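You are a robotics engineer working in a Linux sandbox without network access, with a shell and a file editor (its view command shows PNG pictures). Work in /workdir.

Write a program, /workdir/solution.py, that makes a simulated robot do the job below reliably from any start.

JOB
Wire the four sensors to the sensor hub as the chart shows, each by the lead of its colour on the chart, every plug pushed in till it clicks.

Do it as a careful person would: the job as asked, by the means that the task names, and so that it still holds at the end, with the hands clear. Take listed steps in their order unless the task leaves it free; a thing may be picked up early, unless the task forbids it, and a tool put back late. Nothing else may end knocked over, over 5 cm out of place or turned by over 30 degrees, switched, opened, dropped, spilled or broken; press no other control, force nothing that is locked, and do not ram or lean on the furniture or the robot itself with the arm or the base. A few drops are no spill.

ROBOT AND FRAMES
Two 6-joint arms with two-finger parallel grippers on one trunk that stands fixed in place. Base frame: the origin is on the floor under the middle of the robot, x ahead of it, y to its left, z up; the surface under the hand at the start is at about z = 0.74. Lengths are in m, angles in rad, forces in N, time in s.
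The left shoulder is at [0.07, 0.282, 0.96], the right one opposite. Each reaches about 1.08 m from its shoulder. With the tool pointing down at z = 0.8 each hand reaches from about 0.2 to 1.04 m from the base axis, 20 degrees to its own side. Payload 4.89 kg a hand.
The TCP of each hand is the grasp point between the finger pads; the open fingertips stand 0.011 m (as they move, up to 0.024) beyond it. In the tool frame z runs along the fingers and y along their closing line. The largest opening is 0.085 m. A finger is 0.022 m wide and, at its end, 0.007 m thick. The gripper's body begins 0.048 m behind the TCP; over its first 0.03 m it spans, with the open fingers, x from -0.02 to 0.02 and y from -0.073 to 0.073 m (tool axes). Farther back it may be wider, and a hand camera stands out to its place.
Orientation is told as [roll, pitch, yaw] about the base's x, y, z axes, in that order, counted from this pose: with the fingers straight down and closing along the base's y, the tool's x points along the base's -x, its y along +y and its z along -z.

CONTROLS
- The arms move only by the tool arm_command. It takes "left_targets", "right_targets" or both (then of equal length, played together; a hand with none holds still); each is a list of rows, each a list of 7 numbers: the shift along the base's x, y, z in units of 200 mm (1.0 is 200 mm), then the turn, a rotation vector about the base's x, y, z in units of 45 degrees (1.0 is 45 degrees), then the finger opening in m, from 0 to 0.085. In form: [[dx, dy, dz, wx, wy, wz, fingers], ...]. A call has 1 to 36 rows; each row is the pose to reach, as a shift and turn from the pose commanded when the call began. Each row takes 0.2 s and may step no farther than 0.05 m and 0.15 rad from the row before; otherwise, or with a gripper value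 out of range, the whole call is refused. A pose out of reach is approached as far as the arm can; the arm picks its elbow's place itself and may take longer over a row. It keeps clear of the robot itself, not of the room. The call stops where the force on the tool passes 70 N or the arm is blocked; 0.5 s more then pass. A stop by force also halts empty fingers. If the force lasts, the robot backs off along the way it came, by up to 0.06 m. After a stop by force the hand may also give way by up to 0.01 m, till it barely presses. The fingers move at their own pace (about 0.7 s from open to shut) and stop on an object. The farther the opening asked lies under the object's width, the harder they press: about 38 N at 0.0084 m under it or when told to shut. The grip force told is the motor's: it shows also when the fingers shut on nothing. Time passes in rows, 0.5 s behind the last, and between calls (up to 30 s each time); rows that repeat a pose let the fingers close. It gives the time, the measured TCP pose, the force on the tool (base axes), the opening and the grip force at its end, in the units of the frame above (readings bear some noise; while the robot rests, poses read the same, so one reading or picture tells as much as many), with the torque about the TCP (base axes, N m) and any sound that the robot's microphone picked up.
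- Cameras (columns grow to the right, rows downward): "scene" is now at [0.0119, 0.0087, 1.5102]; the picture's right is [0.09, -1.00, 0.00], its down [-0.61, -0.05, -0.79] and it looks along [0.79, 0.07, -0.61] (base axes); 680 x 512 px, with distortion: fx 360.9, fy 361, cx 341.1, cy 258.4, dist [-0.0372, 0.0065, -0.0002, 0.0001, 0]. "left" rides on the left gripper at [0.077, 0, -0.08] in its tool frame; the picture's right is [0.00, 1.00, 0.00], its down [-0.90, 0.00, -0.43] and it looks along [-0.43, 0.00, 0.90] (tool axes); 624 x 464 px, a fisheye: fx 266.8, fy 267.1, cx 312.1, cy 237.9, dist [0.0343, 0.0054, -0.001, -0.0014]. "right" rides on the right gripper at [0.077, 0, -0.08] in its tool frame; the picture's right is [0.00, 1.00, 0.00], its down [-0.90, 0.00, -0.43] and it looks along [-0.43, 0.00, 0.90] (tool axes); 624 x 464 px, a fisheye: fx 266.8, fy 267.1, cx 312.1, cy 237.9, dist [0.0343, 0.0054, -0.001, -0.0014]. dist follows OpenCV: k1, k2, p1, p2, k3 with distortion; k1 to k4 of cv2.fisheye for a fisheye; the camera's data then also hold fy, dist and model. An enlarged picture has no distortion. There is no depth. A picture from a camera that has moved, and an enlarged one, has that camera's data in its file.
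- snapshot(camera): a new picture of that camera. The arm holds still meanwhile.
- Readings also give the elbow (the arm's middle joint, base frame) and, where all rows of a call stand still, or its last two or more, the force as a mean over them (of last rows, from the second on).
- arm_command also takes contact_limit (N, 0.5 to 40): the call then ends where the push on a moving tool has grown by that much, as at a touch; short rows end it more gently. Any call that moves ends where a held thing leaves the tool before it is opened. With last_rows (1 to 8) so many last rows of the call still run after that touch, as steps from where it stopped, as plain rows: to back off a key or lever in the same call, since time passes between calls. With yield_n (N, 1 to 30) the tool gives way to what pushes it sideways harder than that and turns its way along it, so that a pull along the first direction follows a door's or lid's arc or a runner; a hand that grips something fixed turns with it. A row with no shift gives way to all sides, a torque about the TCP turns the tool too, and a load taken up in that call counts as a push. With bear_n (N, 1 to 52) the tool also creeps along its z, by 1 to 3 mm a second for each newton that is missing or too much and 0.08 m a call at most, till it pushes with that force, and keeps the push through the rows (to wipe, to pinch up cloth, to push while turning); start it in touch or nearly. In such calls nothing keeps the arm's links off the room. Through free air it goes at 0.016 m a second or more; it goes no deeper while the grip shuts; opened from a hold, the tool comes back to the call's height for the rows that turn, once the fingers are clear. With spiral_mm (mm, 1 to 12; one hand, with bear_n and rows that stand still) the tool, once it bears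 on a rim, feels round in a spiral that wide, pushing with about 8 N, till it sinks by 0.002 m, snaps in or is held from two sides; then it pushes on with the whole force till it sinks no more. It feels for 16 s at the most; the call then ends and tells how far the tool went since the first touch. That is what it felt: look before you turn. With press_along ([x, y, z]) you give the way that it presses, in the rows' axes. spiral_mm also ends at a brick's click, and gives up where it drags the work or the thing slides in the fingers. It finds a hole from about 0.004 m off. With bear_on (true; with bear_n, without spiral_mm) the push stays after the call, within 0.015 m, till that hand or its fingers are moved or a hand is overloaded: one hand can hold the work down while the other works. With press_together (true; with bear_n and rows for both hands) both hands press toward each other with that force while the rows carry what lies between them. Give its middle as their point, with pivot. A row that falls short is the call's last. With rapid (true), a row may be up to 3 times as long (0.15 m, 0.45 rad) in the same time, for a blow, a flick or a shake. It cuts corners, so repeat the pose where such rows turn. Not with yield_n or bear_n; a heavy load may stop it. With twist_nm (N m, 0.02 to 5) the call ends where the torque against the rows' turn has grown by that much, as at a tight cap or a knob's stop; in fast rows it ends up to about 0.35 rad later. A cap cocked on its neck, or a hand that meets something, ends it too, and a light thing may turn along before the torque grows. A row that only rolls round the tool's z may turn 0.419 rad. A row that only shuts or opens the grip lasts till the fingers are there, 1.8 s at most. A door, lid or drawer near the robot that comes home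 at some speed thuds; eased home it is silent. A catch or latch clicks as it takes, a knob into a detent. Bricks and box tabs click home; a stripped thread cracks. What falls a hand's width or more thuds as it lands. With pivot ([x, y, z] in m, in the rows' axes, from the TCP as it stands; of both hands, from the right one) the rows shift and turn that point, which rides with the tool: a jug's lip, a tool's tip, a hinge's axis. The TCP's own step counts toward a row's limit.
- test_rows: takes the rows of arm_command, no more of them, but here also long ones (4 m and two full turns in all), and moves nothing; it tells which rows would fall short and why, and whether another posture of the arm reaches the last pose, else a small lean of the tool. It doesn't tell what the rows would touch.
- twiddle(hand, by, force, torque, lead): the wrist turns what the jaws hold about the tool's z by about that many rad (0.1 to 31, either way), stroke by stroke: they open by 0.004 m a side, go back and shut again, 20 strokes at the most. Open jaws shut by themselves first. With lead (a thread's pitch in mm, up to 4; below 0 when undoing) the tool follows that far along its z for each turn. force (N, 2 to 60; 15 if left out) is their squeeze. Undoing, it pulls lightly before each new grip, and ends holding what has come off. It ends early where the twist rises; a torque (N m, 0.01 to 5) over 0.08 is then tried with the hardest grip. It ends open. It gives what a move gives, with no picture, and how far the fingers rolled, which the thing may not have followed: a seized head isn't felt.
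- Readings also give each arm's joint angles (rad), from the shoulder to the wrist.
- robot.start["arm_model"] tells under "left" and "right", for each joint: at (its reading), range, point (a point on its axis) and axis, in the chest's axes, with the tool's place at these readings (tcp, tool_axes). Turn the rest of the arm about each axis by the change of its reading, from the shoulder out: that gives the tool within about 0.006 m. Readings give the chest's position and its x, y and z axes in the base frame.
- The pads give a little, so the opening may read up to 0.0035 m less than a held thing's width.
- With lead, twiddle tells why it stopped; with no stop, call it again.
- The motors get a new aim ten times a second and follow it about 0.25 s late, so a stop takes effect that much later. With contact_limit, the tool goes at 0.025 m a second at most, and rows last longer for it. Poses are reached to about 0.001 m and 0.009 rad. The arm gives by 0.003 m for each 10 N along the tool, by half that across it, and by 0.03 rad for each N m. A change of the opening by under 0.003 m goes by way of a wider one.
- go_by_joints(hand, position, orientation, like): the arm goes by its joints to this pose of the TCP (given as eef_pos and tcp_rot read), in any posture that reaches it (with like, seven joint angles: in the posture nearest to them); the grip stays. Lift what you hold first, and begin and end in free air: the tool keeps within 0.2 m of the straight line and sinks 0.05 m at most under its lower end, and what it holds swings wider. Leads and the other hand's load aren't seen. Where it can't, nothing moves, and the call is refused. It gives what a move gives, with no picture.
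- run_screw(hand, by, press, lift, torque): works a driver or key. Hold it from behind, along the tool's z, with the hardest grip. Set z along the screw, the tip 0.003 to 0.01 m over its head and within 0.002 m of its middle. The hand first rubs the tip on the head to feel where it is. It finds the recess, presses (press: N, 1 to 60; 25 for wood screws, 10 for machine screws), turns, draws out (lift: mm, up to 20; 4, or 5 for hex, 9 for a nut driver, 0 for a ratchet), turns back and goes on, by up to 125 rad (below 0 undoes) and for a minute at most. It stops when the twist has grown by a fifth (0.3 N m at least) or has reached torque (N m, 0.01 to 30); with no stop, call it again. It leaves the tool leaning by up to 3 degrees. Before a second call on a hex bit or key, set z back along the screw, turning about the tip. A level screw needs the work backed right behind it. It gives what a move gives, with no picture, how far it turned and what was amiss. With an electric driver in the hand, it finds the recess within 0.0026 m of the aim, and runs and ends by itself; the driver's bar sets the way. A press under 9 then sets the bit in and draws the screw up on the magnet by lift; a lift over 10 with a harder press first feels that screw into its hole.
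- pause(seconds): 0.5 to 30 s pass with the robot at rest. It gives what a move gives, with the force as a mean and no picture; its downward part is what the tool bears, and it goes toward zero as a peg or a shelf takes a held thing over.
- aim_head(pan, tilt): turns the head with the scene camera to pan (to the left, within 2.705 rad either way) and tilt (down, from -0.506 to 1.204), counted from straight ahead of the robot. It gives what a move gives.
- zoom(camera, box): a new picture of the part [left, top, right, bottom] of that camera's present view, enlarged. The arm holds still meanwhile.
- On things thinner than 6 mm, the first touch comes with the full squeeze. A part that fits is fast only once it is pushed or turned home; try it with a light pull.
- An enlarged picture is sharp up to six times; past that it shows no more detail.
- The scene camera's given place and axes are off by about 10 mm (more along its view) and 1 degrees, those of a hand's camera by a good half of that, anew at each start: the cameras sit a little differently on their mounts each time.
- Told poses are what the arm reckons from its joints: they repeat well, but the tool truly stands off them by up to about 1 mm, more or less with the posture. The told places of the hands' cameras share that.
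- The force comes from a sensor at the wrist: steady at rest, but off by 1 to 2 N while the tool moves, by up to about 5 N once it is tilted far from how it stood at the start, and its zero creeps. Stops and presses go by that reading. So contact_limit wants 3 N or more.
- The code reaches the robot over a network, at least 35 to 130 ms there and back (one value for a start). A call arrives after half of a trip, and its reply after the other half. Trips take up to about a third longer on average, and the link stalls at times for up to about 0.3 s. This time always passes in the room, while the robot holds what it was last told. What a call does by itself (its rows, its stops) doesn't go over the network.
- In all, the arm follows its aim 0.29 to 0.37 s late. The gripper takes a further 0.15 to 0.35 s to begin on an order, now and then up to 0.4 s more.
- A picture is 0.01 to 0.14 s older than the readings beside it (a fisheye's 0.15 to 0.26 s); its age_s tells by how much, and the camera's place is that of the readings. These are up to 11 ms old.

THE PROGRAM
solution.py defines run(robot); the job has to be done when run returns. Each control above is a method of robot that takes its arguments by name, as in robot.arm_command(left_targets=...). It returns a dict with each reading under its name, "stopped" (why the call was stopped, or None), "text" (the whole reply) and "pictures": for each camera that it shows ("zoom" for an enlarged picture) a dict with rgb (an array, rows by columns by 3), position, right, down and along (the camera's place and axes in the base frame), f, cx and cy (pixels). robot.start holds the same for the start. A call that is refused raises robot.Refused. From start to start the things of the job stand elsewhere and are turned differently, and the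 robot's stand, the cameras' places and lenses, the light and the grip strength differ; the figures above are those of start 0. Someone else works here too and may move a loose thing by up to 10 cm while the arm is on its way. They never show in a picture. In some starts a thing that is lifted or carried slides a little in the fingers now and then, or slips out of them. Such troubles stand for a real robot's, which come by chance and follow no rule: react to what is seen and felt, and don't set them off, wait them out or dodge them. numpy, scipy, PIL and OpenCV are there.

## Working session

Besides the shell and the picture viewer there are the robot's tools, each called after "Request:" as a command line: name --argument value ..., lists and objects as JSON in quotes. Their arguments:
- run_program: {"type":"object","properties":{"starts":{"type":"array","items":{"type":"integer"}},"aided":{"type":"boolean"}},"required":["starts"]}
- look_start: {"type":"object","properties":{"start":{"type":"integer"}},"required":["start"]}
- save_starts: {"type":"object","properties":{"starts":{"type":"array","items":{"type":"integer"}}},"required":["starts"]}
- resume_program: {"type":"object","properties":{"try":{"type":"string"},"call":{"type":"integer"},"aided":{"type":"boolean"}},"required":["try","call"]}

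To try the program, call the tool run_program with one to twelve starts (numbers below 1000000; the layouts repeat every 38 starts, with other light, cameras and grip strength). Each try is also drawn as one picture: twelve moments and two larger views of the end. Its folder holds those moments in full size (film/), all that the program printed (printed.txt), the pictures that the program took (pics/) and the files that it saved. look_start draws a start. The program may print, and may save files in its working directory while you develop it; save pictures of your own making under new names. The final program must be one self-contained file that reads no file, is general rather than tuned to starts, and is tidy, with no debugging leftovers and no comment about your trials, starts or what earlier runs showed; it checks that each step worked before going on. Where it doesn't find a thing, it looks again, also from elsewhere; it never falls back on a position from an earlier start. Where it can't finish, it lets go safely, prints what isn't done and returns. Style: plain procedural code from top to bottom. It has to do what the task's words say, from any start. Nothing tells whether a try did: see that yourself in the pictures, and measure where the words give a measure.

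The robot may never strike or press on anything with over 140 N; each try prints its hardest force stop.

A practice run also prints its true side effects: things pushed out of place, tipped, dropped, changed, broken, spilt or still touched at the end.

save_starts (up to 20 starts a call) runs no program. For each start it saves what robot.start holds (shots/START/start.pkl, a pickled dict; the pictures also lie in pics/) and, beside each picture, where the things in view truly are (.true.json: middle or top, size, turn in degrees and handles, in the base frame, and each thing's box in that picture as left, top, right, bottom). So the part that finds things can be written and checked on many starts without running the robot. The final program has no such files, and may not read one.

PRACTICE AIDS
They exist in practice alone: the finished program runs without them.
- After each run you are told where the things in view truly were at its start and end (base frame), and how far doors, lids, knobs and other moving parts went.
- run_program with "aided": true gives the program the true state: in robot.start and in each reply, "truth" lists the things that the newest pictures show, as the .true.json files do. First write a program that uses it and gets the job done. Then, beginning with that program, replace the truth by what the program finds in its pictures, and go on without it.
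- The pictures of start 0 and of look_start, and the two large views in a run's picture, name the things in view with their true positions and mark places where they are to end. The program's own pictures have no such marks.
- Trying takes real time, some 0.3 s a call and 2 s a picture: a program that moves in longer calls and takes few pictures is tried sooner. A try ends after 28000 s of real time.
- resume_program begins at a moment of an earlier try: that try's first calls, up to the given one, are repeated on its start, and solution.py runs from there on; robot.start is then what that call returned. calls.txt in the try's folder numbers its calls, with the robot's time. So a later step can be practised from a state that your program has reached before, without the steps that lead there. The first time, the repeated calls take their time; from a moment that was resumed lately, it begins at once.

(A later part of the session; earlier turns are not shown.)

Request:
run_program --starts '[97,1089,1083,1068,1066,1072,1070,1063,1044,1021,1005,1009]'

```text
start 97: the program ran to its end; ended at 640 s after 275 calls; force stops 0; side effects: none; picture: runs/035_start97/film.png
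truly, at the start (base frame, m): yellow lead middle [0.578, -0.145, 0.733]; yellow plug middle [0.612, 0.006, 0.748], turned -25.0 degrees; yellow plug middle [0.648, -0.028, 0.748], turned -24.0 degrees; green lead middle [0.607, 0.301, 0.743]; green plug middle [0.617, 0.146, 0.748], turned -168.0 degrees; green plug middle [0.659, 0.171, 0.748], turned -169.0 degrees; red lead middle [0.707, -0.138, 0.743]; red plug middle [0.716, 0.018, 0.748], turned -10.0 degrees; red plug middle [0.758, -0.007, 0.748], turned -10.0 degrees; blue lead middle [0.734, 0.309, 0.743]; blue plug middle [0.699, 0.158, 0.748], turned 175.0 degrees; blue plug middle [0.746, 0.169, 0.748], turned -5.0 degrees
truly, at the end (base frame, m): yellow lead middle [0.676, 0.212, 0.765]; yellow plug middle [0.8, 0.36, 0.793], turned -114.0 degrees; yellow plug middle [0.8, 0.068, 0.793], turned 96.0 degrees; green lead middle [0.688, 0.116, 0.771]; green plug middle [0.799, 0.245, 0.794], turned -21.0 degrees; green plug middle [0.8, -0.004, 0.793], turned -10.0 degrees; red lead middle [0.69, -0.018, 0.771]; red plug middle [0.799, -0.145, 0.794], turned -162.0 degrees; red plug middle [0.799, 0.104, 0.794], turned 136.0 degrees; blue lead middle [0.665, -0.147, 0.766]; blue plug middle [0.799, -0.26, 0.794], turned -65.0 degrees; blue plug middle [0.799, -0.04, 0.794], turned 83.0 degrees
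seated 8 steps 14 carries 6 moves 1 pushes 8 t 640 draw carry@253

start 1089: the program ran to its end; ended at 617 s after 277 calls; force stops 0; side effects: none; picture: runs/035_start1089/film.png
truly, at the start (base frame, m): yellow lead middle [0.6, -0.211, 0.742]; yellow plug middle [0.644, -0.061, 0.748], turned -25.0 degrees; yellow plug middle [0.679, -0.095, 0.748], turned -25.0 degrees; green lead middle [0.711, 0.345, 0.743]; green plug middle [0.635, 0.209, 0.748], turned 159.0 degrees; green plug middle [0.683, 0.207, 0.748], turned 158.0 degrees; red lead middle [0.776, -0.124, 0.743]; red plug middle [0.738, 0.014, 0.748], turned -153.0 degrees; red plug middle [0.786, 0.021, 0.748], turned 28.0 degrees; blue lead middle [0.771, 0.232, 0.746]; blue plug middle [0.722, 0.096, 0.748], turned 152.0 degrees; blue plug middle [0.771, 0.088, 0.748], turned -27.0 degrees
truly, at the end (base frame, m): yellow lead middle [0.677, 0.208, 0.764]; yellow plug middle [0.799, 0.359, 0.794], turned -103.0 degrees; yellow plug middle [0.799, 0.068, 0.793], turned -88.0 degrees; green lead middle [0.691, 0.123, 0.781]; green plug middle [0.799, -0.004, 0.794], turned -141.0 degrees; green plug middle [0.799, 0.245, 0.794], turned -4.0 degrees; red lead middle [0.691, -0.019, 0.772]; red plug middle [0.799, -0.145, 0.794], turned -133.0 degrees; red plug middle [0.8, 0.104, 0.794], turned 110.0 degrees; blue lead middle [0.665, -0.163, 0.765]; blue plug middle [0.799, -0.26, 0.794], turned 64.0 degrees; blue plug middle [0.8, -0.04, 0.793], turned 85.0 degrees
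seated 8 steps 15 carries 5 moves 1 pushes 8 t 617

start 1083: the program ran to its end; ended at 644 s after 279 calls; force stops 0; side effects: none; picture: runs/035_start1083/film.png
truly, at the start (base frame, m): yellow lead middle [0.641, -0.153, 0.741]; yellow plug middle [0.67, 0.0, 0.748], turned -20.0 degrees; yellow plug middle [0.708, -0.031, 0.748], turned -20.0 degrees; green lead middle [0.75, 0.202, 0.743]; green plug middle [0.671, 0.067, 0.748], turned 157.0 degrees; green plug middle [0.72, 0.065, 0.748], turned 157.0 degrees; red lead middle [0.818, -0.096, 0.743]; red plug middle [0.77, 0.045, 0.748], turned -157.0 degrees; red plug middle [0.819, 0.048, 0.748], turned 24.0 degrees; blue lead middle [0.812, 0.318, 0.744]; blue plug middle [0.747, 0.187, 0.748], turned 147.0 degrees; blue plug middle [0.795, 0.175, 0.748], turned -33.0 degrees
truly, at the end (base frame, m): yellow lead middle [0.726, 0.214, 0.765]; yellow plug middle [0.849, 0.36, 0.794], turned -113.0 degrees; yellow plug middle [0.849, 0.068, 0.794], turned 104.0 degrees; green lead middle [0.739, 0.116, 0.771]; green plug middle [0.849, 0.245, 0.794], turned 0.0 degrees; green plug middle [0.85, -0.004, 0.794], turned 78.0 degrees; red lead middle [0.741, -0.021, 0.771]; red plug middle [0.849, -0.145, 0.794], turned -142.0 degrees; red plug middle [0.85, 0.104, 0.794], turned 104.0 degrees; blue lead middle [0.716, -0.16, 0.766]; blue plug middle [0.849, -0.26, 0.794], turned -74.0 degrees; blue plug middle [0.85, -0.04, 0.793], turned 18.0 degrees
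seated 8 steps 15 carries 6 moves 1 pushes 8 t 643 draw carry@268

start 1068: the program ran to its end; ended at 604 s after 267 calls; force stops 0; side effects: none; picture: runs/035_start1068/film.png
truly, at the start (base frame, m): yellow lead middle [0.697, -0.326, 0.743]; yellow plug middle [0.673, -0.171, 0.748], turned -175.0 degrees; yellow plug middle [0.709, -0.19, 0.748], turned 3.0 degrees; green lead middle [0.716, 0.119, 0.744]; green plug middle [0.659, -0.015, 0.748], turned 177.0 degrees; green plug middle [0.709, -0.03, 0.748], turned 171.0 degrees; red lead middle [0.766, -0.345, 0.744]; red plug middle [0.79, -0.192, 0.748], turned 162.0 degrees; red plug middle [0.828, -0.219, 0.748], turned 164.0 degrees; blue lead middle [0.747, 0.121, 0.745]; blue plug middle [0.764, -0.031, 0.748], turned -167.0 degrees; blue plug middle [0.801, -0.01, 0.748], turned -167.0 degrees
truly, at the end (base frame, m): yellow lead middle [0.726, 0.06, 0.765]; yellow plug middle [0.85, 0.209, 0.794], turned -102.0 degrees; yellow plug middle [0.849, -0.082, 0.794], turned 150.0 degrees; green lead middle [0.739, -0.033, 0.772]; green plug middle [0.849, 0.095, 0.794], turned -45.0 degrees; green plug middle [0.849, -0.154, 0.794], turned 61.0 degrees; red lead middle [0.741, -0.167, 0.771]; red plug middle [0.849, -0.295, 0.793], turned -114.0 degrees; red plug middle [0.85, -0.046, 0.794], turned 147.0 degrees; blue lead middle [0.715, -0.297, 0.763]; blue plug middle [0.849, -0.41, 0.793], turned 73.0 degrees; blue plug middle [0.849, -0.19, 0.794], turned 34.0 degrees
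seated 8 steps 15 carries 5 moves 0 pushes 8 t 604

start 1066: the program ran to its end; ended at 633 s after 276 calls; force stops 0; side effects: none; picture: runs/035_start1066/film.png
truly, at the start (base frame, m): yellow lead middle [0.679, -0.224, 0.743]; yellow plug middle [0.699, -0.069, 0.748], turned 3.0 degrees; yellow plug middle [0.739, -0.097, 0.748], turned -16.0 degrees; green lead middle [0.619, 0.206, 0.722]; green plug middle [0.654, 0.059, 0.748], turned -156.0 degrees; green plug middle [0.691, 0.095, 0.748], turned -151.0 degrees; red lead middle [0.806, -0.116, 0.743]; red plug middle [0.784, 0.035, 0.748], turned -175.0 degrees; red plug middle [0.831, 0.025, 0.748], turned 7.0 degrees; blue lead middle [0.827, 0.248, 0.743]; blue plug middle [0.789, 0.11, 0.748], turned 153.0 degrees; blue plug middle [0.837, 0.103, 0.748], turned -26.0 degrees
truly, at the end (base frame, m): yellow lead middle [0.726, 0.212, 0.765]; yellow plug middle [0.849, 0.36, 0.794], turned -122.0 degrees; yellow plug middle [0.849, 0.068, 0.794], turned 103.0 degrees; green lead middle [0.739, 0.117, 0.771]; green plug middle [0.85, 0.245, 0.794], turned -66.0 degrees; green plug middle [0.849, -0.004, 0.794], turned 56.0 degrees; red lead middle [0.742, -0.018, 0.769]; red plug middle [0.85, -0.145, 0.793], turned -99.0 degrees; red plug middle [0.85, 0.104, 0.793], turned 95.0 degrees; blue lead middle [0.717, -0.166, 0.765]; blue plug middle [0.849, -0.26, 0.794], turned -18.0 degrees; blue plug middle [0.849, -0.04, 0.794], turned 72.0 degrees
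seated 8 steps 14 carries 6 moves 1 pushes 8 t 632 draw carry@70

start 1072: the program ran to its end; ended at 584 s after 263 calls; force stops 0; side effects: none; picture: runs/035_start1072/film.png
truly, at the start (base frame, m): yellow lead middle [0.64, -0.332, 0.743]; yellow plug middle [0.627, -0.177, 0.748], turned 15.0 degrees; yellow plug middle [0.672, -0.196, 0.748], turned -3.0 degrees; green lead middle [0.651, 0.241, 0.743]; green plug middle [0.605, 0.088, 0.748], turned 172.0 degrees; green plug middle [0.674, 0.102, 0.748], turned -102.0 degrees; red lead middle [0.768, -0.289, 0.743]; red plug middle [0.717, -0.151, 0.748], turned -154.0 degrees; red plug middle [0.766, -0.145, 0.748], turned 26.0 degrees; blue lead middle [0.675, 0.077, 0.743]; blue plug middle [0.705, -0.075, 0.748], turned -162.0 degrees; blue plug middle [0.743, -0.046, 0.748], turned 18.0 degrees
truly, at the end (base frame, m): yellow lead middle [0.676, 0.111, 0.764]; yellow plug middle [0.8, 0.26, 0.793], turned -93.0 degrees; yellow plug middle [0.8, -0.032, 0.793], turned 92.0 degrees; green lead middle [0.688, 0.016, 0.771]; green plug middle [0.8, 0.145, 0.794], turned -49.0 degrees; green plug middle [0.8, -0.104, 0.794], turned 49.0 degrees; red lead middle [0.69, -0.122, 0.771]; red plug middle [0.799, -0.245, 0.794], turned 176.0 degrees; red plug middle [0.8, 0.004, 0.793], turned 103.0 degrees; blue lead middle [0.665, -0.246, 0.765]; blue plug middle [0.799, -0.36, 0.794], turned -51.0 degrees; blue plug middle [0.799, -0.14, 0.793], turned 80.0 degrees
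seated 8 steps 14 carries 5 moves 0 pushes 8 t 583

start 1070: the program ran to its end; ended at 600 s after 264 calls; force stops 0; side effects: none; picture: runs/035_start1070/film.png
truly, at the start (base frame, m): yellow lead middle [0.668, -0.183, 0.744]; yellow plug middle [0.607, -0.038, 0.748], turned 15.0 degrees; yellow plug middle [0.653, -0.046, 0.748], turned 9.0 degrees; green lead middle [0.672, 0.312, 0.743]; green plug middle [0.627, 0.163, 0.748], turned 171.0 degrees; green plug middle [0.675, 0.171, 0.748], turned 171.0 degrees; red lead middle [0.7, -0.211, 0.745]; red plug middle [0.752, -0.069, 0.748], turned -28.0 degrees; red plug middle [0.781, -0.093, 0.748], turned -27.0 degrees; blue lead middle [0.763, 0.223, 0.743]; blue plug middle [0.709, 0.083, 0.748], turned 157.0 degrees; blue plug middle [0.758, 0.08, 0.748], turned -23.0 degrees
truly, at the end (base frame, m): yellow lead middle [0.676, 0.212, 0.765]; yellow plug middle [0.799, 0.36, 0.794], turned -128.0 degrees; yellow plug middle [0.8, 0.068, 0.793], turned 102.0 degrees; green lead middle [0.69, 0.118, 0.772]; green plug middle [0.799, 0.245, 0.794], turned -49.0 degrees; green plug middle [0.799, -0.004, 0.794], turned 67.0 degrees; red lead middle [0.691, -0.017, 0.771]; red plug middle [0.799, -0.145, 0.794], turned -148.0 degrees; red plug middle [0.8, 0.104, 0.794], turned 162.0 degrees; blue lead middle [0.665, -0.156, 0.765]; blue plug middle [0.799, -0.26, 0.794], turned 42.0 degrees; blue plug middle [0.799, -0.04, 0.794], turned 81.0 degrees
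seated 8 steps 14 carries 5 moves 0 pushes 8 t 600

start 1063: the program ran to its end; ended at 686 s after 300 calls; force stops 0; side effects: none; picture: runs/035_start1063/film.png
truly, at the start (base frame, m): yellow lead middle [0.686, -0.151, 0.744]; yellow plug middle [0.63, -0.006, 0.748], turned -167.0 degrees; yellow plug middle [0.679, -0.012, 0.748], turned -167.0 degrees; green lead middle [0.695, 0.23, 0.744]; green plug middle [0.619, 0.091, 0.748], turned 160.0 degrees; green plug middle [0.667, 0.095, 0.748], turned 160.0 degrees; red lead middle [0.721, -0.304, 0.743]; red plug middle [0.745, -0.151, 0.748], turned -90.0 degrees; red plug middle [0.784, -0.179, 0.748], turned -15.0 degrees; blue lead middle [0.747, 0.268, 0.744]; blue plug middle [0.753, 0.107, 0.748], turned 10.0 degrees; blue plug middle [0.795, 0.143, 0.748], turned -179.0 degrees
truly, at the end (base frame, m): yellow lead middle [0.677, 0.166, 0.767]; yellow plug middle [0.8, 0.018, 0.793], turned -92.0 degrees; yellow plug middle [0.8, 0.31, 0.793], turned 72.0 degrees; green lead middle [0.689, 0.067, 0.772]; green plug middle [0.799, 0.195, 0.794], turned -54.0 degrees; green plug middle [0.799, -0.054, 0.794], turned 59.0 degrees; red lead middle [0.691, -0.066, 0.771]; red plug middle [0.8, -0.195, 0.793], turned -89.0 degrees; red plug middle [0.8, 0.054, 0.793], turned 89.0 degrees; blue lead middle [0.665, -0.197, 0.764]; blue plug middle [0.8, -0.31, 0.793], turned 80.0 degrees; blue plug middle [0.8, -0.09, 0.793], turned 89.0 degrees
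seated 8 steps 17 carries 7 moves 1 pushes 8 t 685 draw carry@316

start 1044: the program ran to its end; ended at 690 s after 296 calls; force stops 0; side effects: none; picture: runs/035_start1044/film.png
truly, at the start (base frame, m): yellow lead middle [0.628, -0.257, 0.743]; yellow plug middle [0.64, -0.102, 0.748], turned 1.0 degrees; yellow plug middle [0.682, -0.128, 0.748], turned -13.0 degrees; green lead middle [0.591, 0.212, 0.742]; green plug middle [0.624, 0.059, 0.748], turned -162.0 degrees; green plug middle [0.662, 0.092, 0.748], turned -152.0 degrees; red lead middle [0.721, -0.183, 0.743]; red plug middle [0.741, -0.029, 0.748], turned -15.0 degrees; red plug middle [0.781, -0.057, 0.748], turned -15.0 degrees; blue lead middle [0.666, 0.207, 0.746]; blue plug middle [0.721, 0.065, 0.748], turned -155.0 degrees; blue plug middle [0.756, 0.097, 0.748], turned -151.0 degrees
truly, at the end (base frame, m): yellow lead middle [0.676, 0.211, 0.765]; yellow plug middle [0.8, 0.36, 0.794], turned -101.0 degrees; yellow plug middle [0.799, 0.068, 0.794], turned 98.0 degrees; green lead middle [0.69, 0.114, 0.772]; green plug middle [0.799, 0.245, 0.794], turned -60.0 degrees; green plug middle [0.799, -0.004, 0.794], turned 61.0 degrees; red lead middle [0.69, -0.018, 0.771]; red plug middle [0.799, -0.145, 0.794], turned -115.0 degrees; red plug middle [0.8, 0.104, 0.794], turned 97.0 degrees; blue lead middle [0.666, -0.154, 0.769]; blue plug middle [0.799, -0.04, 0.793], turned -141.0 degrees; blue plug middle [0.799, -0.26, 0.794], turned 106.0 degrees
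seated 8 steps 16 carries 7 moves 1 pushes 8 t 690 draw carry@312

start 1021: the program ran to its end; ended at 605 s after 266 calls; force stops 0; side effects: none; picture: runs/035_start1021/film.png
truly, at the start (base frame, m): yellow lead middle [0.629, -0.196, 0.745]; yellow plug middle [0.611, -0.047, 0.749], turned -3.0 degrees; yellow plug middle [0.655, -0.061, 0.748], turned 166.0 degrees; green lead middle [0.667, 0.29, 0.743]; green plug middle [0.636, 0.137, 0.748], turned 177.0 degrees; green plug middle [0.683, 0.15, 0.748], turned 177.0 degrees; red lead middle [0.72, -0.187, 0.743]; red plug middle [0.753, -0.034, 0.748], turned 145.0 degrees; red plug middle [0.785, -0.066, 0.748], turned -17.0 degrees; blue lead middle [0.708, 0.172, 0.743]; blue plug middle [0.695, 0.015, 0.748], turned -154.0 degrees; blue plug middle [0.729, 0.05, 0.748], turned 26.0 degrees
truly, at the end (base frame, m): yellow lead middle [0.677, 0.166, 0.768]; yellow plug middle [0.799, 0.018, 0.793], turned -89.0 degrees; yellow plug middle [0.8, 0.31, 0.794], turned 15.0 degrees; green lead middle [0.688, 0.066, 0.773]; green plug middle [0.799, 0.195, 0.794], turned -18.0 degrees; green plug middle [0.799, -0.054, 0.794], turned 73.0 degrees; red lead middle [0.689, -0.067, 0.773]; red plug middle [0.799, -0.195, 0.793], turned -95.0 degrees; red plug middle [0.8, 0.054, 0.794], turned 169.0 degrees; blue lead middle [0.67, -0.176, 0.766]; blue plug middle [0.799, -0.31, 0.794], turned -76.0 degrees; blue plug middle [0.799, -0.09, 0.794], turned -33.0 degrees
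seated 8 steps 15 carries 5 moves 0 pushes 8 t 605

start 1005: the program ran to its end; ended at 598 s after 261 calls; force stops 0; side effects: none; picture: runs/035_start1005/film.png
truly, at the start (base frame, m): yellow lead middle [0.67, -0.3, 0.743]; yellow plug middle [0.636, -0.148, 0.748], turned 23.0 degrees; yellow plug middle [0.683, -0.161, 0.748], turned 5.0 degrees; green lead middle [0.617, 0.27, 0.743]; green plug middle [0.626, 0.115, 0.748], turned -169.0 degrees; green plug middle [0.668, 0.14, 0.748], turned -169.0 degrees; red lead middle [0.764, -0.147, 0.743]; red plug middle [0.713, -0.007, 0.748], turned -157.0 degrees; red plug middle [0.761, -0.003, 0.748], turned 24.0 degrees; blue lead middle [0.77, 0.239, 0.743]; blue plug middle [0.727, 0.096, 0.748], turned 160.0 degrees; blue plug middle [0.776, 0.095, 0.748], turned -20.0 degrees
truly, at the end (base frame, m): yellow lead middle [0.676, 0.161, 0.764]; yellow plug middle [0.8, 0.309, 0.794], turned -99.0 degrees; yellow plug middle [0.8, 0.018, 0.793], turned 92.0 degrees; green lead middle [0.688, 0.066, 0.772]; green plug middle [0.799, 0.195, 0.794], turned -27.0 degrees; green plug middle [0.799, -0.054, 0.794], turned 44.0 degrees; red lead middle [0.69, -0.071, 0.771]; red plug middle [0.799, -0.195, 0.793], turned -101.0 degrees; red plug middle [0.8, 0.054, 0.794], turned 98.0 degrees; blue lead middle [0.666, -0.207, 0.765]; blue plug middle [0.799, -0.31, 0.794], turned 11.0 degrees; blue plug middle [0.799, -0.09, 0.794], turned 79.0 degrees
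seated 8 steps 13 carries 5 moves 0 pushes 8 t 598

start 1009: the program ran to its end; ended at 624 s after 275 calls; force stops 0; side effects: none; picture: runs/035_start1009/film.png
truly, at the start (base frame, m): yellow lead middle [0.578, -0.145, 0.733]; yellow plug middle [0.612, 0.006, 0.748], turned -25.0 degrees; yellow plug middle [0.648, -0.028, 0.748], turned -24.0 degrees; green lead middle [0.607, 0.301, 0.743]; green plug middle [0.617, 0.146, 0.748], turned -168.0 degrees; green plug middle [0.659, 0.171, 0.748], turned -169.0 degrees; red lead middle [0.707, -0.138, 0.743]; red plug middle [0.716, 0.018, 0.748], turned -10.0 degrees; red plug middle [0.758, -0.007, 0.748], turned -10.0 degrees; blue lead middle [0.734, 0.309, 0.743]; blue plug middle [0.699, 0.158, 0.748], turned 175.0 degrees; blue plug middle [0.746, 0.169, 0.748], turned -5.0 degrees
truly, at the end (base frame, m): yellow lead middle [0.676, 0.211, 0.764]; yellow plug middle [0.8, 0.36, 0.793], turned -93.0 degrees; yellow plug middle [0.8, 0.068, 0.793], turned 100.0 degrees; green lead middle [0.689, 0.116, 0.771]; green plug middle [0.8, 0.245, 0.793], turned -69.0 degrees; green plug middle [0.8, -0.004, 0.794], turned 71.0 degrees; red lead middle [0.691, -0.017, 0.771]; red plug middle [0.799, -0.145, 0.794], turned -168.0 degrees; red plug middle [0.8, 0.104, 0.793], turned 100.0 degrees; blue lead middle [0.665, -0.147, 0.765]; blue plug middle [0.799, -0.26, 0.794], turned 48.0 degrees; blue plug middle [0.799, -0.04, 0.794], turned 76.0 degrees
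seated 8 steps 14 carries 6 moves 1 pushes 8 t 623 draw carry@249
```

```bash
cd /workdir && cat dev/build.sh && ls dev && wc -l dev/p*.py && cat dev/p1.py
```

```text
cd /workdir
if [ "$1" = final ]; then cat dev/p1.py dev/p2.py dev/p3.py > solution.py; else cat dev/p1.py dev/p2.py dev/p3.py dev/dbg.py > solution.py; fi
python -m py_compile solution.py && wc -l solution.py
ba.py
build.sh
col.py
common.py
dbg.py
dbg1.py
e1.py
e2.py
e3.py
ed.py
land.py
lg.sh
lib0.py
light.py
mkx.py
moved.py
mx.sh
p1.py
p2.py
p3.py
prof.py
sharp.py
sq.py
sv.py
t1.py
t10.py
t11.py
t12.py
t2.py
t3.py
t4.py
t5.py
t6.py
t7.py
t8.py
t9.py
tri.py
x1.py
x2.py
x3.py
x4.py
x5.py
x6.py
  468 dev/p1.py
  186 dev/p2.py
  710 dev/p3.py
   17 dev/prof.py
 1381 total
"""Wire the four sensors to the sensor hub as the chart shows.

The head camera finds the rail, reads the chart and surveys the leads before every step.  First each lead is lifted by
its bend and laid out by itself on the side of its sockets.  Then the plugs are seated one by one, each till it clicks.
Each hand camera is calibrated on the hub's ports and guides its hand: it measures the plug on the table, the plug in
the fingers and the socket.  Lengths are in m and angles in rad.
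"""
import itertools
import re

import cv2
import numpy as np
from scipy.optimize import least_squares
from scipy.spatial.transform import Rotation

# ---------------------------------------------------------------------------------------------------- the things

TABLE_Z = 0.74
UP = np.array([0.0, 0.0, 1.0])
HUES = {"red": (2, 11), "yellow": (50, 14), "green": (132, 25), "blue": (222, 14), "orange": (24, 9)}
COLOURS = ("red", "yellow", "green", "blue")

# Rail frame: the origin lies between hub ports 3 and 4, x runs into the sockets, y to the left and z up.
SOCKET_HEIGHT = 0.054
PORTS = {"hub %d" % (k + 1): 0.09 - 0.036 * k for k in range(6)}
SENSORS = {"feed eye": 0.31, "mark sensor": 0.195, "heat probe": -0.195, "chain encoder": -0.31}
SOCKETS = {**PORTS, **SENSORS}
PORT_RADIUS, HOLE_RADIUS = 0.0103, 0.00315
FIXTURES = [  # boxes in the rail frame: lower and upper corner
    ((-0.012, -0.375, -0.06), (0.11, 0.375, -0.046)),  # base plate
    ((0.0, -0.123, -0.06), (0.10, 0.123, 0.05)),  # hub
    ((-0.001, 0.15, -0.06), (0.08, 0.355, -0.022)),  # left sensor blocks
    ((-0.001, -0.355, -0.06), (0.08, -0.15, -0.022)),  # right sensor blocks
    ((0.0, 0.296, -0.06), (0.05, 0.324, 0.036)),  # feed eye
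    ((0.0, 0.179, -0.06), (0.08, 0.211, 0.044)),  # mark sensor
    ((0.0, -0.213, -0.06), (0.04, -0.177, 0.034)),  # heat probe
    ((0.014, -0.2, -0.06), (0.024, -0.19, 0.088)),  # its rod
    ((0.0, -0.337, -0.06), (0.08, -0.283, 0.034)),  # chain encoder
    ((0.08, -0.35, -0.06), (0.4, 0.35, 0.4)),  # the room that the chart may take
]
TABLE_FRONT, RAIL_END, TABLE_END = -0.238, 0.375, 0.65
FRONT_LANE, INNER_LANE, SIDE_LANE, OUTER_LANE = 0.4, 0.44, 0.49, 0.52  # where leads wait, before and beside the rail's end
LANE_ROOM = 0.04  # a lead that lies nearer than this to a lane's middle line blocks it

# Plug: places along its axis, from the middle of the coloured barrel toward the pin.
BARREL_RADIUS, BARREL_END, COLLAR_END, PIN_END, RELIEF_END = 0.0078, 0.011, 0.019, 0.0283, -0.021
CABLE_RADIUS, LYING_Z = 0.0021, 0.008
HALF_LEAD = 0.277  # from the bend in a lead's middle to the tip of a pin

# ---------------------------------------------------------------------------------------------------- the robot

SIDE = {"left": 1.0, "right": -1.0}
TOOL_DOWN = np.diag([-1.0, 1.0, -1.0])
CAMERA_PLACE = np.array([0.077, 0.0, -0.08])
CAMERA_AXES = np.array([[0.0, 1.0, 0.0], [-0.9025, 0.0, -0.4307], [-0.4307, 0.0, 0.9025]])  # right, down, along
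FINGERTIP = 0.024  # how far the nearly shut fingers reach beyond the TCP
WIDE_OPEN, READY_OPEN, RELEASE_OPEN, SHUT = 0.085, 0.04, 0.0225, 0.0
LEAN = 0.2  # how far the tool leans back from the sockets while it holds a level plug
HOVER = 0.11  # how far back along the fingers the hand stands to look at a plug
AWKWARD = 1.6  # a plug whose best grasp costs more than this is moved first
MOST_STEPS, MOST_CARRIES = 32, 5


# ---------------------------------------------------------------------------------------------------- geometry

def unit(v):
    return v / np.linalg.norm(v, axis=-1, keepdims=True)


def dot(a, b):
    return np.sum(a * b, axis=-1, keepdims=True)


def wrap(angle):
    return (angle + np.pi) % (2 * np.pi) - np.pi


def direction(heading, rise=0.0):
    heading, rise = np.broadcast_arrays(heading, rise)
    return np.stack([np.cos(heading) * np.cos(rise), np.sin(heading) * np.cos(rise), np.sin(rise)], -1)


def heading_of(v):
    return np.arctan2(v[1], v[0])


def tool_axes(heading, lean=0.0, roll=0.0):
    """The tool's axes when it faces `heading`, leans back toward its camera and then rolls about the heading."""
    return Rotation.from_euler("yxz", np.stack(np.broadcast_arrays(-lean, roll, heading), -1)).as_matrix() @ TOOL_DOWN


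def rail_axes(rail):
    return Rotation.from_euler("z", rail[3]).as_matrix()


def from_rail(rail, points):
    return rail[:3] + np.asarray(points, float) @ rail_axes(rail).T


def to_rail(rail, points):
    return (np.asarray(points, float) - rail[:3]) @ rail_axes(rail)


def socket_place(rail, socket):
    return from_rail(rail, [0.0, SOCKETS[socket], 0.0])


def table_height(rail):
    return rail[2] - SOCKET_HEIGHT


def open_table(rail, points):
    """Which points lie in front of the rail or beside it, where loose leads may be."""
    x, y, _ = np.moveaxis(to_rail(rail, points), -1, 0)
    return ((x < -0.005) | (np.abs(y) > RAIL_END + 0.012)) & (np.abs(y) < TABLE_END + 0.02)


# ---------------------------------------------------------------------------------------------------- moving

def take_note(job, reply):
    """Keep the newest readings, and the sounds of plugs that latch or come out."""
    job["now"] = reply
    job["sounds"] += re.findall("snap|pop", str(reply.get("heard", "")))
    return reply


def hand_pose(job, hand):
    turn = Rotation.from_euler("xyz", job["now"][hand + "_tcp_rot"]).as_matrix()
    return np.array(job["now"][hand + "_eef_pos"], float), turn @ TOOL_DOWN


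def arm_heading(hand, point):
    """The heading of the arm's plane when its wrist stands over `point`."""
    out = point[:2] - [0.06, 0.42 * SIDE[hand]]
    return heading_of(out) + SIDE[hand] * np.arcsin(0.133 / max(np.linalg.norm(out), 0.2))


def tool_angles(hand, position, axes):
    """Roll, pitch and yaw of the tool, the yaw counted so that it never passes the wrist's end stop."""
    roll, pitch, yaw = Rotation.from_matrix(axes @ TOOL_DOWN).as_euler("xyz")
    heading = arm_heading(hand, position - 0.242 * axes[:, 2])
    return np.array([roll, pitch, heading + wrap(yaw - heading)])


def in_reach(hand, position, axes):
    wrist = position - 0.242 * axes[:, 2]
    heading = arm_heading(hand, wrist)
    last_link = unit(np.cross(axes[:, 2], direction(heading + np.pi / 2)))
    shoulder = np.array([0.06, 0.42 * SIDE[hand], 0.96]) - 0.133 * SIDE[hand] * direction(heading + np.pi / 2)
    stretch = np.linalg.norm(wrist - 0.1 * last_link - shoulder)
    return 0.25 < stretch < 0.8 and abs(tool_angles(hand, position, axes)[2] - heading) < 2.95


def path_poses(hand, start, path, step):
    """The poses of single rows along straight lines through the poses of `path`."""
    poses = []
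    for (p0, r0), (p1, r1) in zip([start] + path, path):
        a0, a1 = tool_angles(hand, p0, r0), tool_angles(hand, p1, r1)
        count = int(max(np.linalg.norm(p1 - p0) / step, np.linalg.norm(a1 - a0) / 0.112)) + 1
        for share in np.arange(1, count + 1) / count:
            poses.append((p0 + share * (p1 - p0), Rotation.from_euler("xyz", a0 + share * (a1 - a0)).as_matrix() @ TOOL_DOWN))
    return poses


def rows_for(start, poses, opening):
    return [[*map(float, (p - start[0]) / 0.2), *map(float, Rotation.from_matrix(r @ start[1].T).as_rotvec() / (np.pi / 4)),
             float(opening)] for p, r in poses]


def without_swing(hand, start, poses):
    """The poses averaged twice over one second, the period of a hanging lead, so that they do not set it swinging."""
    values = np.array([np.r_[p, tool_angles(hand, p, r)] for p, r in [start] * 8 + poses + poses[-1:] * 8])
    values = np.array([np.convolve(column, np.convolve(np.ones(5), np.ones(5)) / 25, "valid") for column in values.T]).T
    return [(v[:3], Rotation.from_euler("xyz", v[3:]).as_matrix() @ TOOL_DOWN) for v in values]


def move(job, hand, path, opening, step=0.045, rest=0, smooth=False, **options):
    """Take a hand through the poses of `path` and rest there for some rows.  Tells whether it got there."""
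    start = hand_pose(job, hand)
    poses = path_poses(hand, start, list(path), step)
    poses += poses[-1:] * rest
    for first in range(0, len(poses), 27):
        part = without_swing(hand, start, poses[first:first + 27]) if smooth else poses[first:first + 27]
        try:
            reply = take_note(job, job["robot"].arm_command(**{hand + "_targets": rows_for(start, part, opening)}, **options))
        except job["robot"].Refused:
            return False
        start = part[-1]
        if reply["stopped"] or np.linalg.norm(hand_pose(job, hand)[0] - start[0]) > 0.02:
            return False
    return True


def park(job, hand):
    """Take an empty hand up and out to its own side, clear of the table and of the head camera's view."""
    position, axes = hand_pose(job, hand)
    home = np.array([0.4, 0.54 * SIDE[hand], 1.03])
    if np.linalg.norm(position - home) > 0.02:
        raised = np.array([position[0] - 0.02, position[1], max(position[2], 0.9)])
        move(job, hand, [(raised, axes), (home, tool_axes(0.0))], READY_OPEN)


# ---------------------------------------------------------------------------------------------------- pictures

def project(picture, points):
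    """Pixel coordinates of points of the base frame."""
    offset = np.asarray(points, float) - picture["position"]
    x, y, z = offset @ picture["right"], offset @ picture["down"], offset @ picture["along"]
    if picture.get("model") == "fisheye":
        radius = np.hypot(x, y) + 1e-12
        angle = np.arctan2(radius, z)
        scale = angle * (1 + sum(k * angle ** (2 * n + 2) for n, k in enumerate(picture["dist"]))) / radius
    else:
        scale = 1 / np.maximum(z, 1e-3)
        if "dist" in picture:
            square = (x * x + y * y) * scale ** 2
            scale = scale * (1 + picture["dist"][0] * square + picture["dist"][1] * square ** 2)
    return np.stack([picture["cx"] + picture["f"] * x * scale, picture["cy"] + picture.get("fy", picture["f"]) * y * scale], -1)


def on_plane(picture, pixel, point, normal):
    """Where the ray through a pixel of an enlarged picture meets a plane."""
    pixel = np.asarray(pixel, float)
    ray = (picture["along"] + picture["right"] * (pixel[..., :1] - picture["cx"]) / picture["f"]
           + picture["down"] * (pixel[..., 1:] - picture["cy"]) / picture["f"])
    return picture["position"] + ray * ((point - picture["position"]) @ normal) / dot(ray, normal)


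def sample(picture, image, points, outside=0.0):
    """The values of `image`, which is laid out like `picture`, at points of the base frame."""
    pixels = project(picture, points).astype(np.float32)
    flat = pixels.reshape(-1, 2)
    padded = np.resize(flat, (-(-len(flat) // 512), 512, 2))
    values = cv2.remap(image, padded, None, cv2.INTER_LINEAR, borderValue=(outside,) * 4)
    return values.reshape(-1, *image.shape[2:])[:len(flat)].reshape(pixels.shape[:-1] + image.shape[2:])


def grid(origin, across, down, columns, rows):
    return origin + np.asarray(columns)[None, :, None] * across + np.asarray(rows)[:, None, None] * down


def corrected(picture, fix):
    """The picture with its camera shifted and turned on its mount by `fix`."""
    axes = np.array([picture["right"], picture["down"], picture["along"]]).T
    right, down, along = (axes @ Rotation.from_rotvec(fix[3:]).as_matrix()).T
    return dict(picture, position=picture["position"] + axes @ fix[:3], right=right, down=down, along=along)


def colour_cast(rgb, cast=None):
    """The colour that grey things have in a picture, from the pixels near a first guess of it or else from all."""
    pixels = rgb[::3, ::3].reshape(-1, 3).astype(np.float32)
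    pixels = pixels[(pixels.max(1) > 30) & (pixels.max(1) < 245)]
    if cast is not None:
        pixels = pixels[np.ptp(pixels / cast, axis=1) < 0.3 * np.max(pixels / cast, axis=1)]
    if len(pixels) < 100:
        return np.ones(3, np.float32) if cast is None else cast
    return np.median(pixels / pixels.mean(1, keepdims=True), 0)


def add_colours(picture, cast):
    """Add white-balanced planes: `grey`, and for each hue its strength (`tint`) and where it clearly is (`mask`)."""
    blurred = cv2.GaussianBlur(picture["rgb"].astype(np.float32), (0, 0), 0.7)
    image = blurred / colour_cast(blurred, cast)
    image += np.clip((blurred - 240) / 10, 0, 1) * (image.max(2, keepdims=True) - image)  # a clipped channel is no dimmer than the rest
    hue, saturation, value = cv2.split(cv2.cvtColor(image, cv2.COLOR_RGB2HSV))
    strength = np.maximum(value * (saturation - 0.1) - 1.5, 0)
    picture["grey"] = image.mean(2)
    picture["tint"], picture["mask"] = {}, {}
    for name, (middle, width) in HUES.items():
        off = np.abs((hue - middle + 180) % 360 - 180)
        picture["tint"][name] = strength * (off < width * 1.2)
        picture["mask"][name] = ((off < width) & (saturation > 0.36) & (strength > 4)).astype(np.float32)
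    return picture


def camera_now(job, camera):
    """The data of a camera where it now stands, without a picture."""
    if camera == "scene":
        return job["head"]
    position, axes = hand_pose(job, camera)
    right, down, along = CAMERA_AXES @ axes.T
    return dict(job["robot"].start["pictures"][camera], position=position + axes @ CAMERA_PLACE, right=right, down=down, along=along)


def look(job, camera, points, least=50):
    """An enlarged picture that shows the given points."""
    view = camera_now(job, camera)
    pixels = project(corrected(view, job["fix"][camera]), np.reshape(points, (-1, 3)))
    size = np.array(view["rgb"].shape[1::-1])
    half = np.clip(np.ptp(pixels, axis=0) / 2, least, size / 2 - 1)
    middle = np.clip((pixels.min(0) + pixels.max(0)) / 2, half, size - 1 - half)
    box = [int(v) for v in (*(middle - half), *(middle + half))]
    told = job["robot"].zoom(camera=camera, box=box)["pictures"]["zoom"]
    picture = add_colours(corrected(told, job["fix"][camera]), job["cast"][camera])
    picture["told"] = {key: value for key, value in told.items() if key != "rgb"}
    return picture


def look_around(job, camera, point, radius):
    view = camera_now(job, camera)
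    sight = unit(point - view["position"])
    across = unit(np.cross(view["down"], sight))
    down = np.cross(sight, across)
    return look(job, camera, point + radius * np.array([across, -across, down, -down]))


def camera_pose(target, heading, lean, elevation, distance):
    """The tool pose whose camera sees `target` from that far, down the given elevation, along the heading."""
    axes = tool_axes(heading, lean)
    return target - distance * direction(heading, -elevation) - axes @ CAMERA_PLACE, axes


def peak(scores):
    """Column and row of the highest score, to a fraction of a cell."""
    row, column = np.unravel_index(np.argmax(scores), scores.shape)
    place = []
    for line, k in ((scores[row], column), (scores[:, column], row)):
        bend = line[k - 1] - 2 * line[k] + line[k + 1] if 0 < k < len(line) - 1 else 0
        place.append(k + (0.5 * (line[k - 1] - line[k + 1]) / bend if bend < 0 else 0))
    return np.array(place)


# ---------------------------------------------------------------------------------------------------- the rail

def guess_rails(picture):
    """Rough poses of the rail, best first, from pairs of an orange and a blue block that stand the right way apart."""
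    xs, ys = np.arange(0.6, 1.15, 0.004), np.arange(-0.7, 0.7, 0.004)
    points = grid(np.array([0, 0, TABLE_Z + 0.07]), np.array([1.0, 0, 0]), np.array([0, 1.0, 0]), xs, ys)
    blocks = {}
    for colour in ("orange", "blue"):
        density = cv2.GaussianBlur(sample(picture, picture["mask"][colour], points), (0, 0), 3.0)
        tops = (density == cv2.dilate(density, np.ones((15, 15), np.uint8))) & (density > 0.3)
        blocks[colour] = list(zip(points[tops], density[tops]))
    guesses = []
    for right, right_density in blocks["orange"]:
        for left, left_density in blocks["blue"]:
            span = SENSORS["mark sensor"] - SENSORS["chain encoder"]
            misfit, yaw = abs(np.linalg.norm(left - right) - span), wrap(heading_of(left - right) - np.pi / 2)
            if misfit < 0.06 and abs(yaw) < 0.7:
                middle = right - (left - right) * SENSORS["chain encoder"] / span - 0.02 * direction(yaw)
                guesses.append((10 * misfit - right_density - left_density, [*middle[:2], TABLE_Z + SOCKET_HEIGHT, yaw]))
    return [np.array(rail) for _, rail in sorted(guesses)]


def face_points(rail, middle, half_width, half_height, cell):
    """A grid on the plane of the sockets around `middle`, as seen from the front."""
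    columns, rows = round(half_width / cell), round(half_height / cell)
    return grid(middle, -rail_axes(rail)[:, 1], -UP, np.arange(-columns, columns + 1) * cell, np.arange(-rows, rows + 1) * cell)


def find_circle(picture, rail, middle, radius, reach):
    """The pixel at the middle of a dark disc with a light rim that lies near `middle` on the face, or None."""
    width = 0.0002 + 0.035 * radius
    cell = width * 0.6
    size = round((radius + 4 * width) / cell)
    points = face_points(rail, middle, reach + size * cell, reach + size * cell, cell)
    patch = np.log(sample(picture, picture["grey"], points, np.nan) + 15)
    if np.isnan(patch).mean() > 0.5:
        return None
    patch = np.nan_to_num(patch, nan=float(np.nanmin(patch)))
    x, y = np.meshgrid(*[np.arange(-size, size + 1) * cell] * 2)
    rim, core = (np.exp(-0.5 * ((np.hypot(x, y) - radius - side * 1.3 * width) / width) ** 2) for side in (1, -1))
    sector = np.floor((np.arctan2(y, x) + np.pi / 8) / (np.pi / 4)) % 8
    answers = []
    for k in range(8):
        kernel = rim * (sector == k) / rim[sector == k].sum() - core * (sector == k) / core[sector == k].sum()
        answers.append(cv2.filter2D(patch, -1, kernel.astype(np.float32))[size:-size, size:-size])
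    answers = np.sort(answers, axis=0)
    all_round = answers[:4].mean(0)
    if all_round.max() < 0.05:
        return None
    column, row = peak(answers.mean(0) - 0.5 * (all_round < 0.5 * all_round.max())) + size
    return project(picture, points[0, 0] + column * (points[0, 1] - points[0, 0]) + row * (points[1, 0] - points[0, 0]))


def find_ports(picture, rail, doubt):
    """The pixels of the hub's six ports, by name, when the rail stands within `doubt` of the given pose."""
    x, y = np.meshgrid(np.arange(-112, 113), np.arange(-12, 18))
    pattern = np.min([np.hypot(x + 1000 * place, y) for place in PORTS.values()], axis=0) > 1000 * PORT_RADIUS
    pattern = cv2.GaussianBlur(pattern.astype(np.float32), (0, 0), 1.0)
    best = (0.5, None)
    for depth in np.arange(-doubt, doubt + 1e-6, 0.005):
        for turn in (-0.04, -0.02, 0.0, 0.02, 0.04):
            trial = np.r_[from_rail(rail, [depth, 0, 0]), rail[3] + turn]
            points = face_points(trial, trial[:3], 0.115 + doubt, 0.025 + 1.5 * doubt, 0.001)
            scores = cv2.matchTemplate(sample(picture, picture["grey"], points), pattern, cv2.TM_CCOEFF_NORMED)
            if scores.max() > best[0]:
                row, column = np.unravel_index(np.argmax(scores), scores.shape)
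                best = (scores.max(), np.r_[points[row + 12, column + 112], trial[3]])
    if best[1] is None:
        return {}
    found = {port: find_circle(picture, best[1], socket_place(best[1], port), PORT_RADIUS, 0.005) for port in PORTS}
    return {port: pixel for port, pixel in found.items() if pixel is not None}


def fit_rail(sightings, rail, rail_doubt, mount_doubt):
    """The rail's pose and the camera's error on its mount that explain sightings (camera data, socket, pixel)."""
    def misses(x):
        result = []
        for told, socket, pixel in sightings:
            place = socket_place(x[:4], socket)
            result.extend((project(corrected(told, x[4:]), place) - pixel) * np.linalg.norm(place - told["position"]) / told["f"])
        return np.array(result)

    def residuals(x):
        scaled = misses(x) / 0.0003
        return np.r_[scaled / (1 + scaled ** 2 / 4) ** 0.25, (x[:4] - rail) / rail_doubt, x[4:] / np.repeat(mount_doubt, 3)]

    x = least_squares(residuals, np.r_[rail, np.zeros(6)], x_scale=0.01).x
    return x[:4], x[4:], np.percentile(np.abs(misses(x)), 90)


def hub_points(rail, margin):
    return from_rail(rail, [[0, y * (0.11 + margin), z * (0.03 + margin)] for y in (-1, 1) for z in (-1, 1)])


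def find_rail_and_chart(job):
    """Find the rail and read the chart with the head camera, turning the head if need be.  Gives the wiring or None."""
    for pan, tilt in ((0.0, 0.72), (0.3, 0.65), (-0.3, 0.65), (0.0, 0.55), (0.0, 0.85)):
        take_note(job, job["robot"].aim_head(pan=pan, tilt=tilt))
        take_note(job, job["robot"].pause(seconds=0.5))
        job["head"] = job["robot"].snapshot(camera="scene")["pictures"]["scene"]
        for guess in guess_rails(add_colours(dict(job["head"]), job["cast"]["scene"]))[:3]:
            hub = look(job, "scene", hub_points(guess, 0.05))
            job["head sightings"] = [(hub["told"], port, pixel) for port, pixel in find_ports(hub, guess, 0.035).items()]
            if len(job["head sightings"]) < len(PORTS):
                continue
            rail, fix, miss = fit_rail(job["head sightings"], guess, [0.1, 0.1, 1e-4, 0.02], [0.006, 0.01])
            chart = look(job, "scene", from_rail(rail, [[0.1, y, z] for y in (-0.38, 0.38) for z in (0.0, 0.32)]))
            wiring = read_chart(chart, corrected(hub, fix), rail) if miss < 0.002 else None
            if wiring:
                job["rail"]["scene"] = rail
                return wiring
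    return None


def calibrate_hand(job, hand):
    """Look at the sockets from several sides, to learn where the rail stands and how the hand's camera sits."""
    side = SIDE[hand]
    outer = "feed eye" if hand == "left" else "chain encoder"
    rail = prior = job["rail"]["scene"].copy()
    sightings, doubt = [], 0.04
    views = [(None, -0.1, 0.6, 0.29), (None, -0.65, 0.4, 0.22), (outer, 0.0, 0.6, 0.2), (None, 0.5, 0.65, 0.24),
             (None, -0.2, 0.95, 0.22), (None, -0.35, 0.55, 0.32), (None, 0.2, 0.5, 0.26), (outer, -0.3, 0.7, 0.18)]
    good = 0
    for socket, turn, elevation, distance in views:
        target = socket_place(rail, socket) if socket else rail[:3]
        pose = camera_pose(target, rail[3] + side * turn, np.pi / 2 - 0.42 - elevation, elevation, distance)
        if not in_reach(hand, *pose) or (doubt > 0.02 and distance < 0.25):
            continue
        move(job, hand, [pose], WIDE_OPEN, rest=2)
        if socket:
            picture = look_around(job, hand, target, 0.03)
            found = {socket: find_circle(picture, rail, target, HOLE_RADIUS, 0.01)}
        else:
            picture = look(job, hand, hub_points(rail, doubt * 0.7))
            found = find_ports(picture, rail, doubt)
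        found = [(picture["told"], name, pixel) for name, pixel in found.items() if pixel is not None]
        if len(found) >= (1 if socket else 5):
            fitted, fix, miss = fit_rail(sightings + found, prior, [0.05, 0.05, 0.001, 0.05], [0.004, 0.008])
            if miss < 0.0012:
                sightings, rail, job["fix"][hand], doubt, good = sightings + found, fitted, fix, 0.015, good + 1
        if good == 5:
            break
    job["rail"][hand] = rail
    park(job, hand)
    return good >= 3
```

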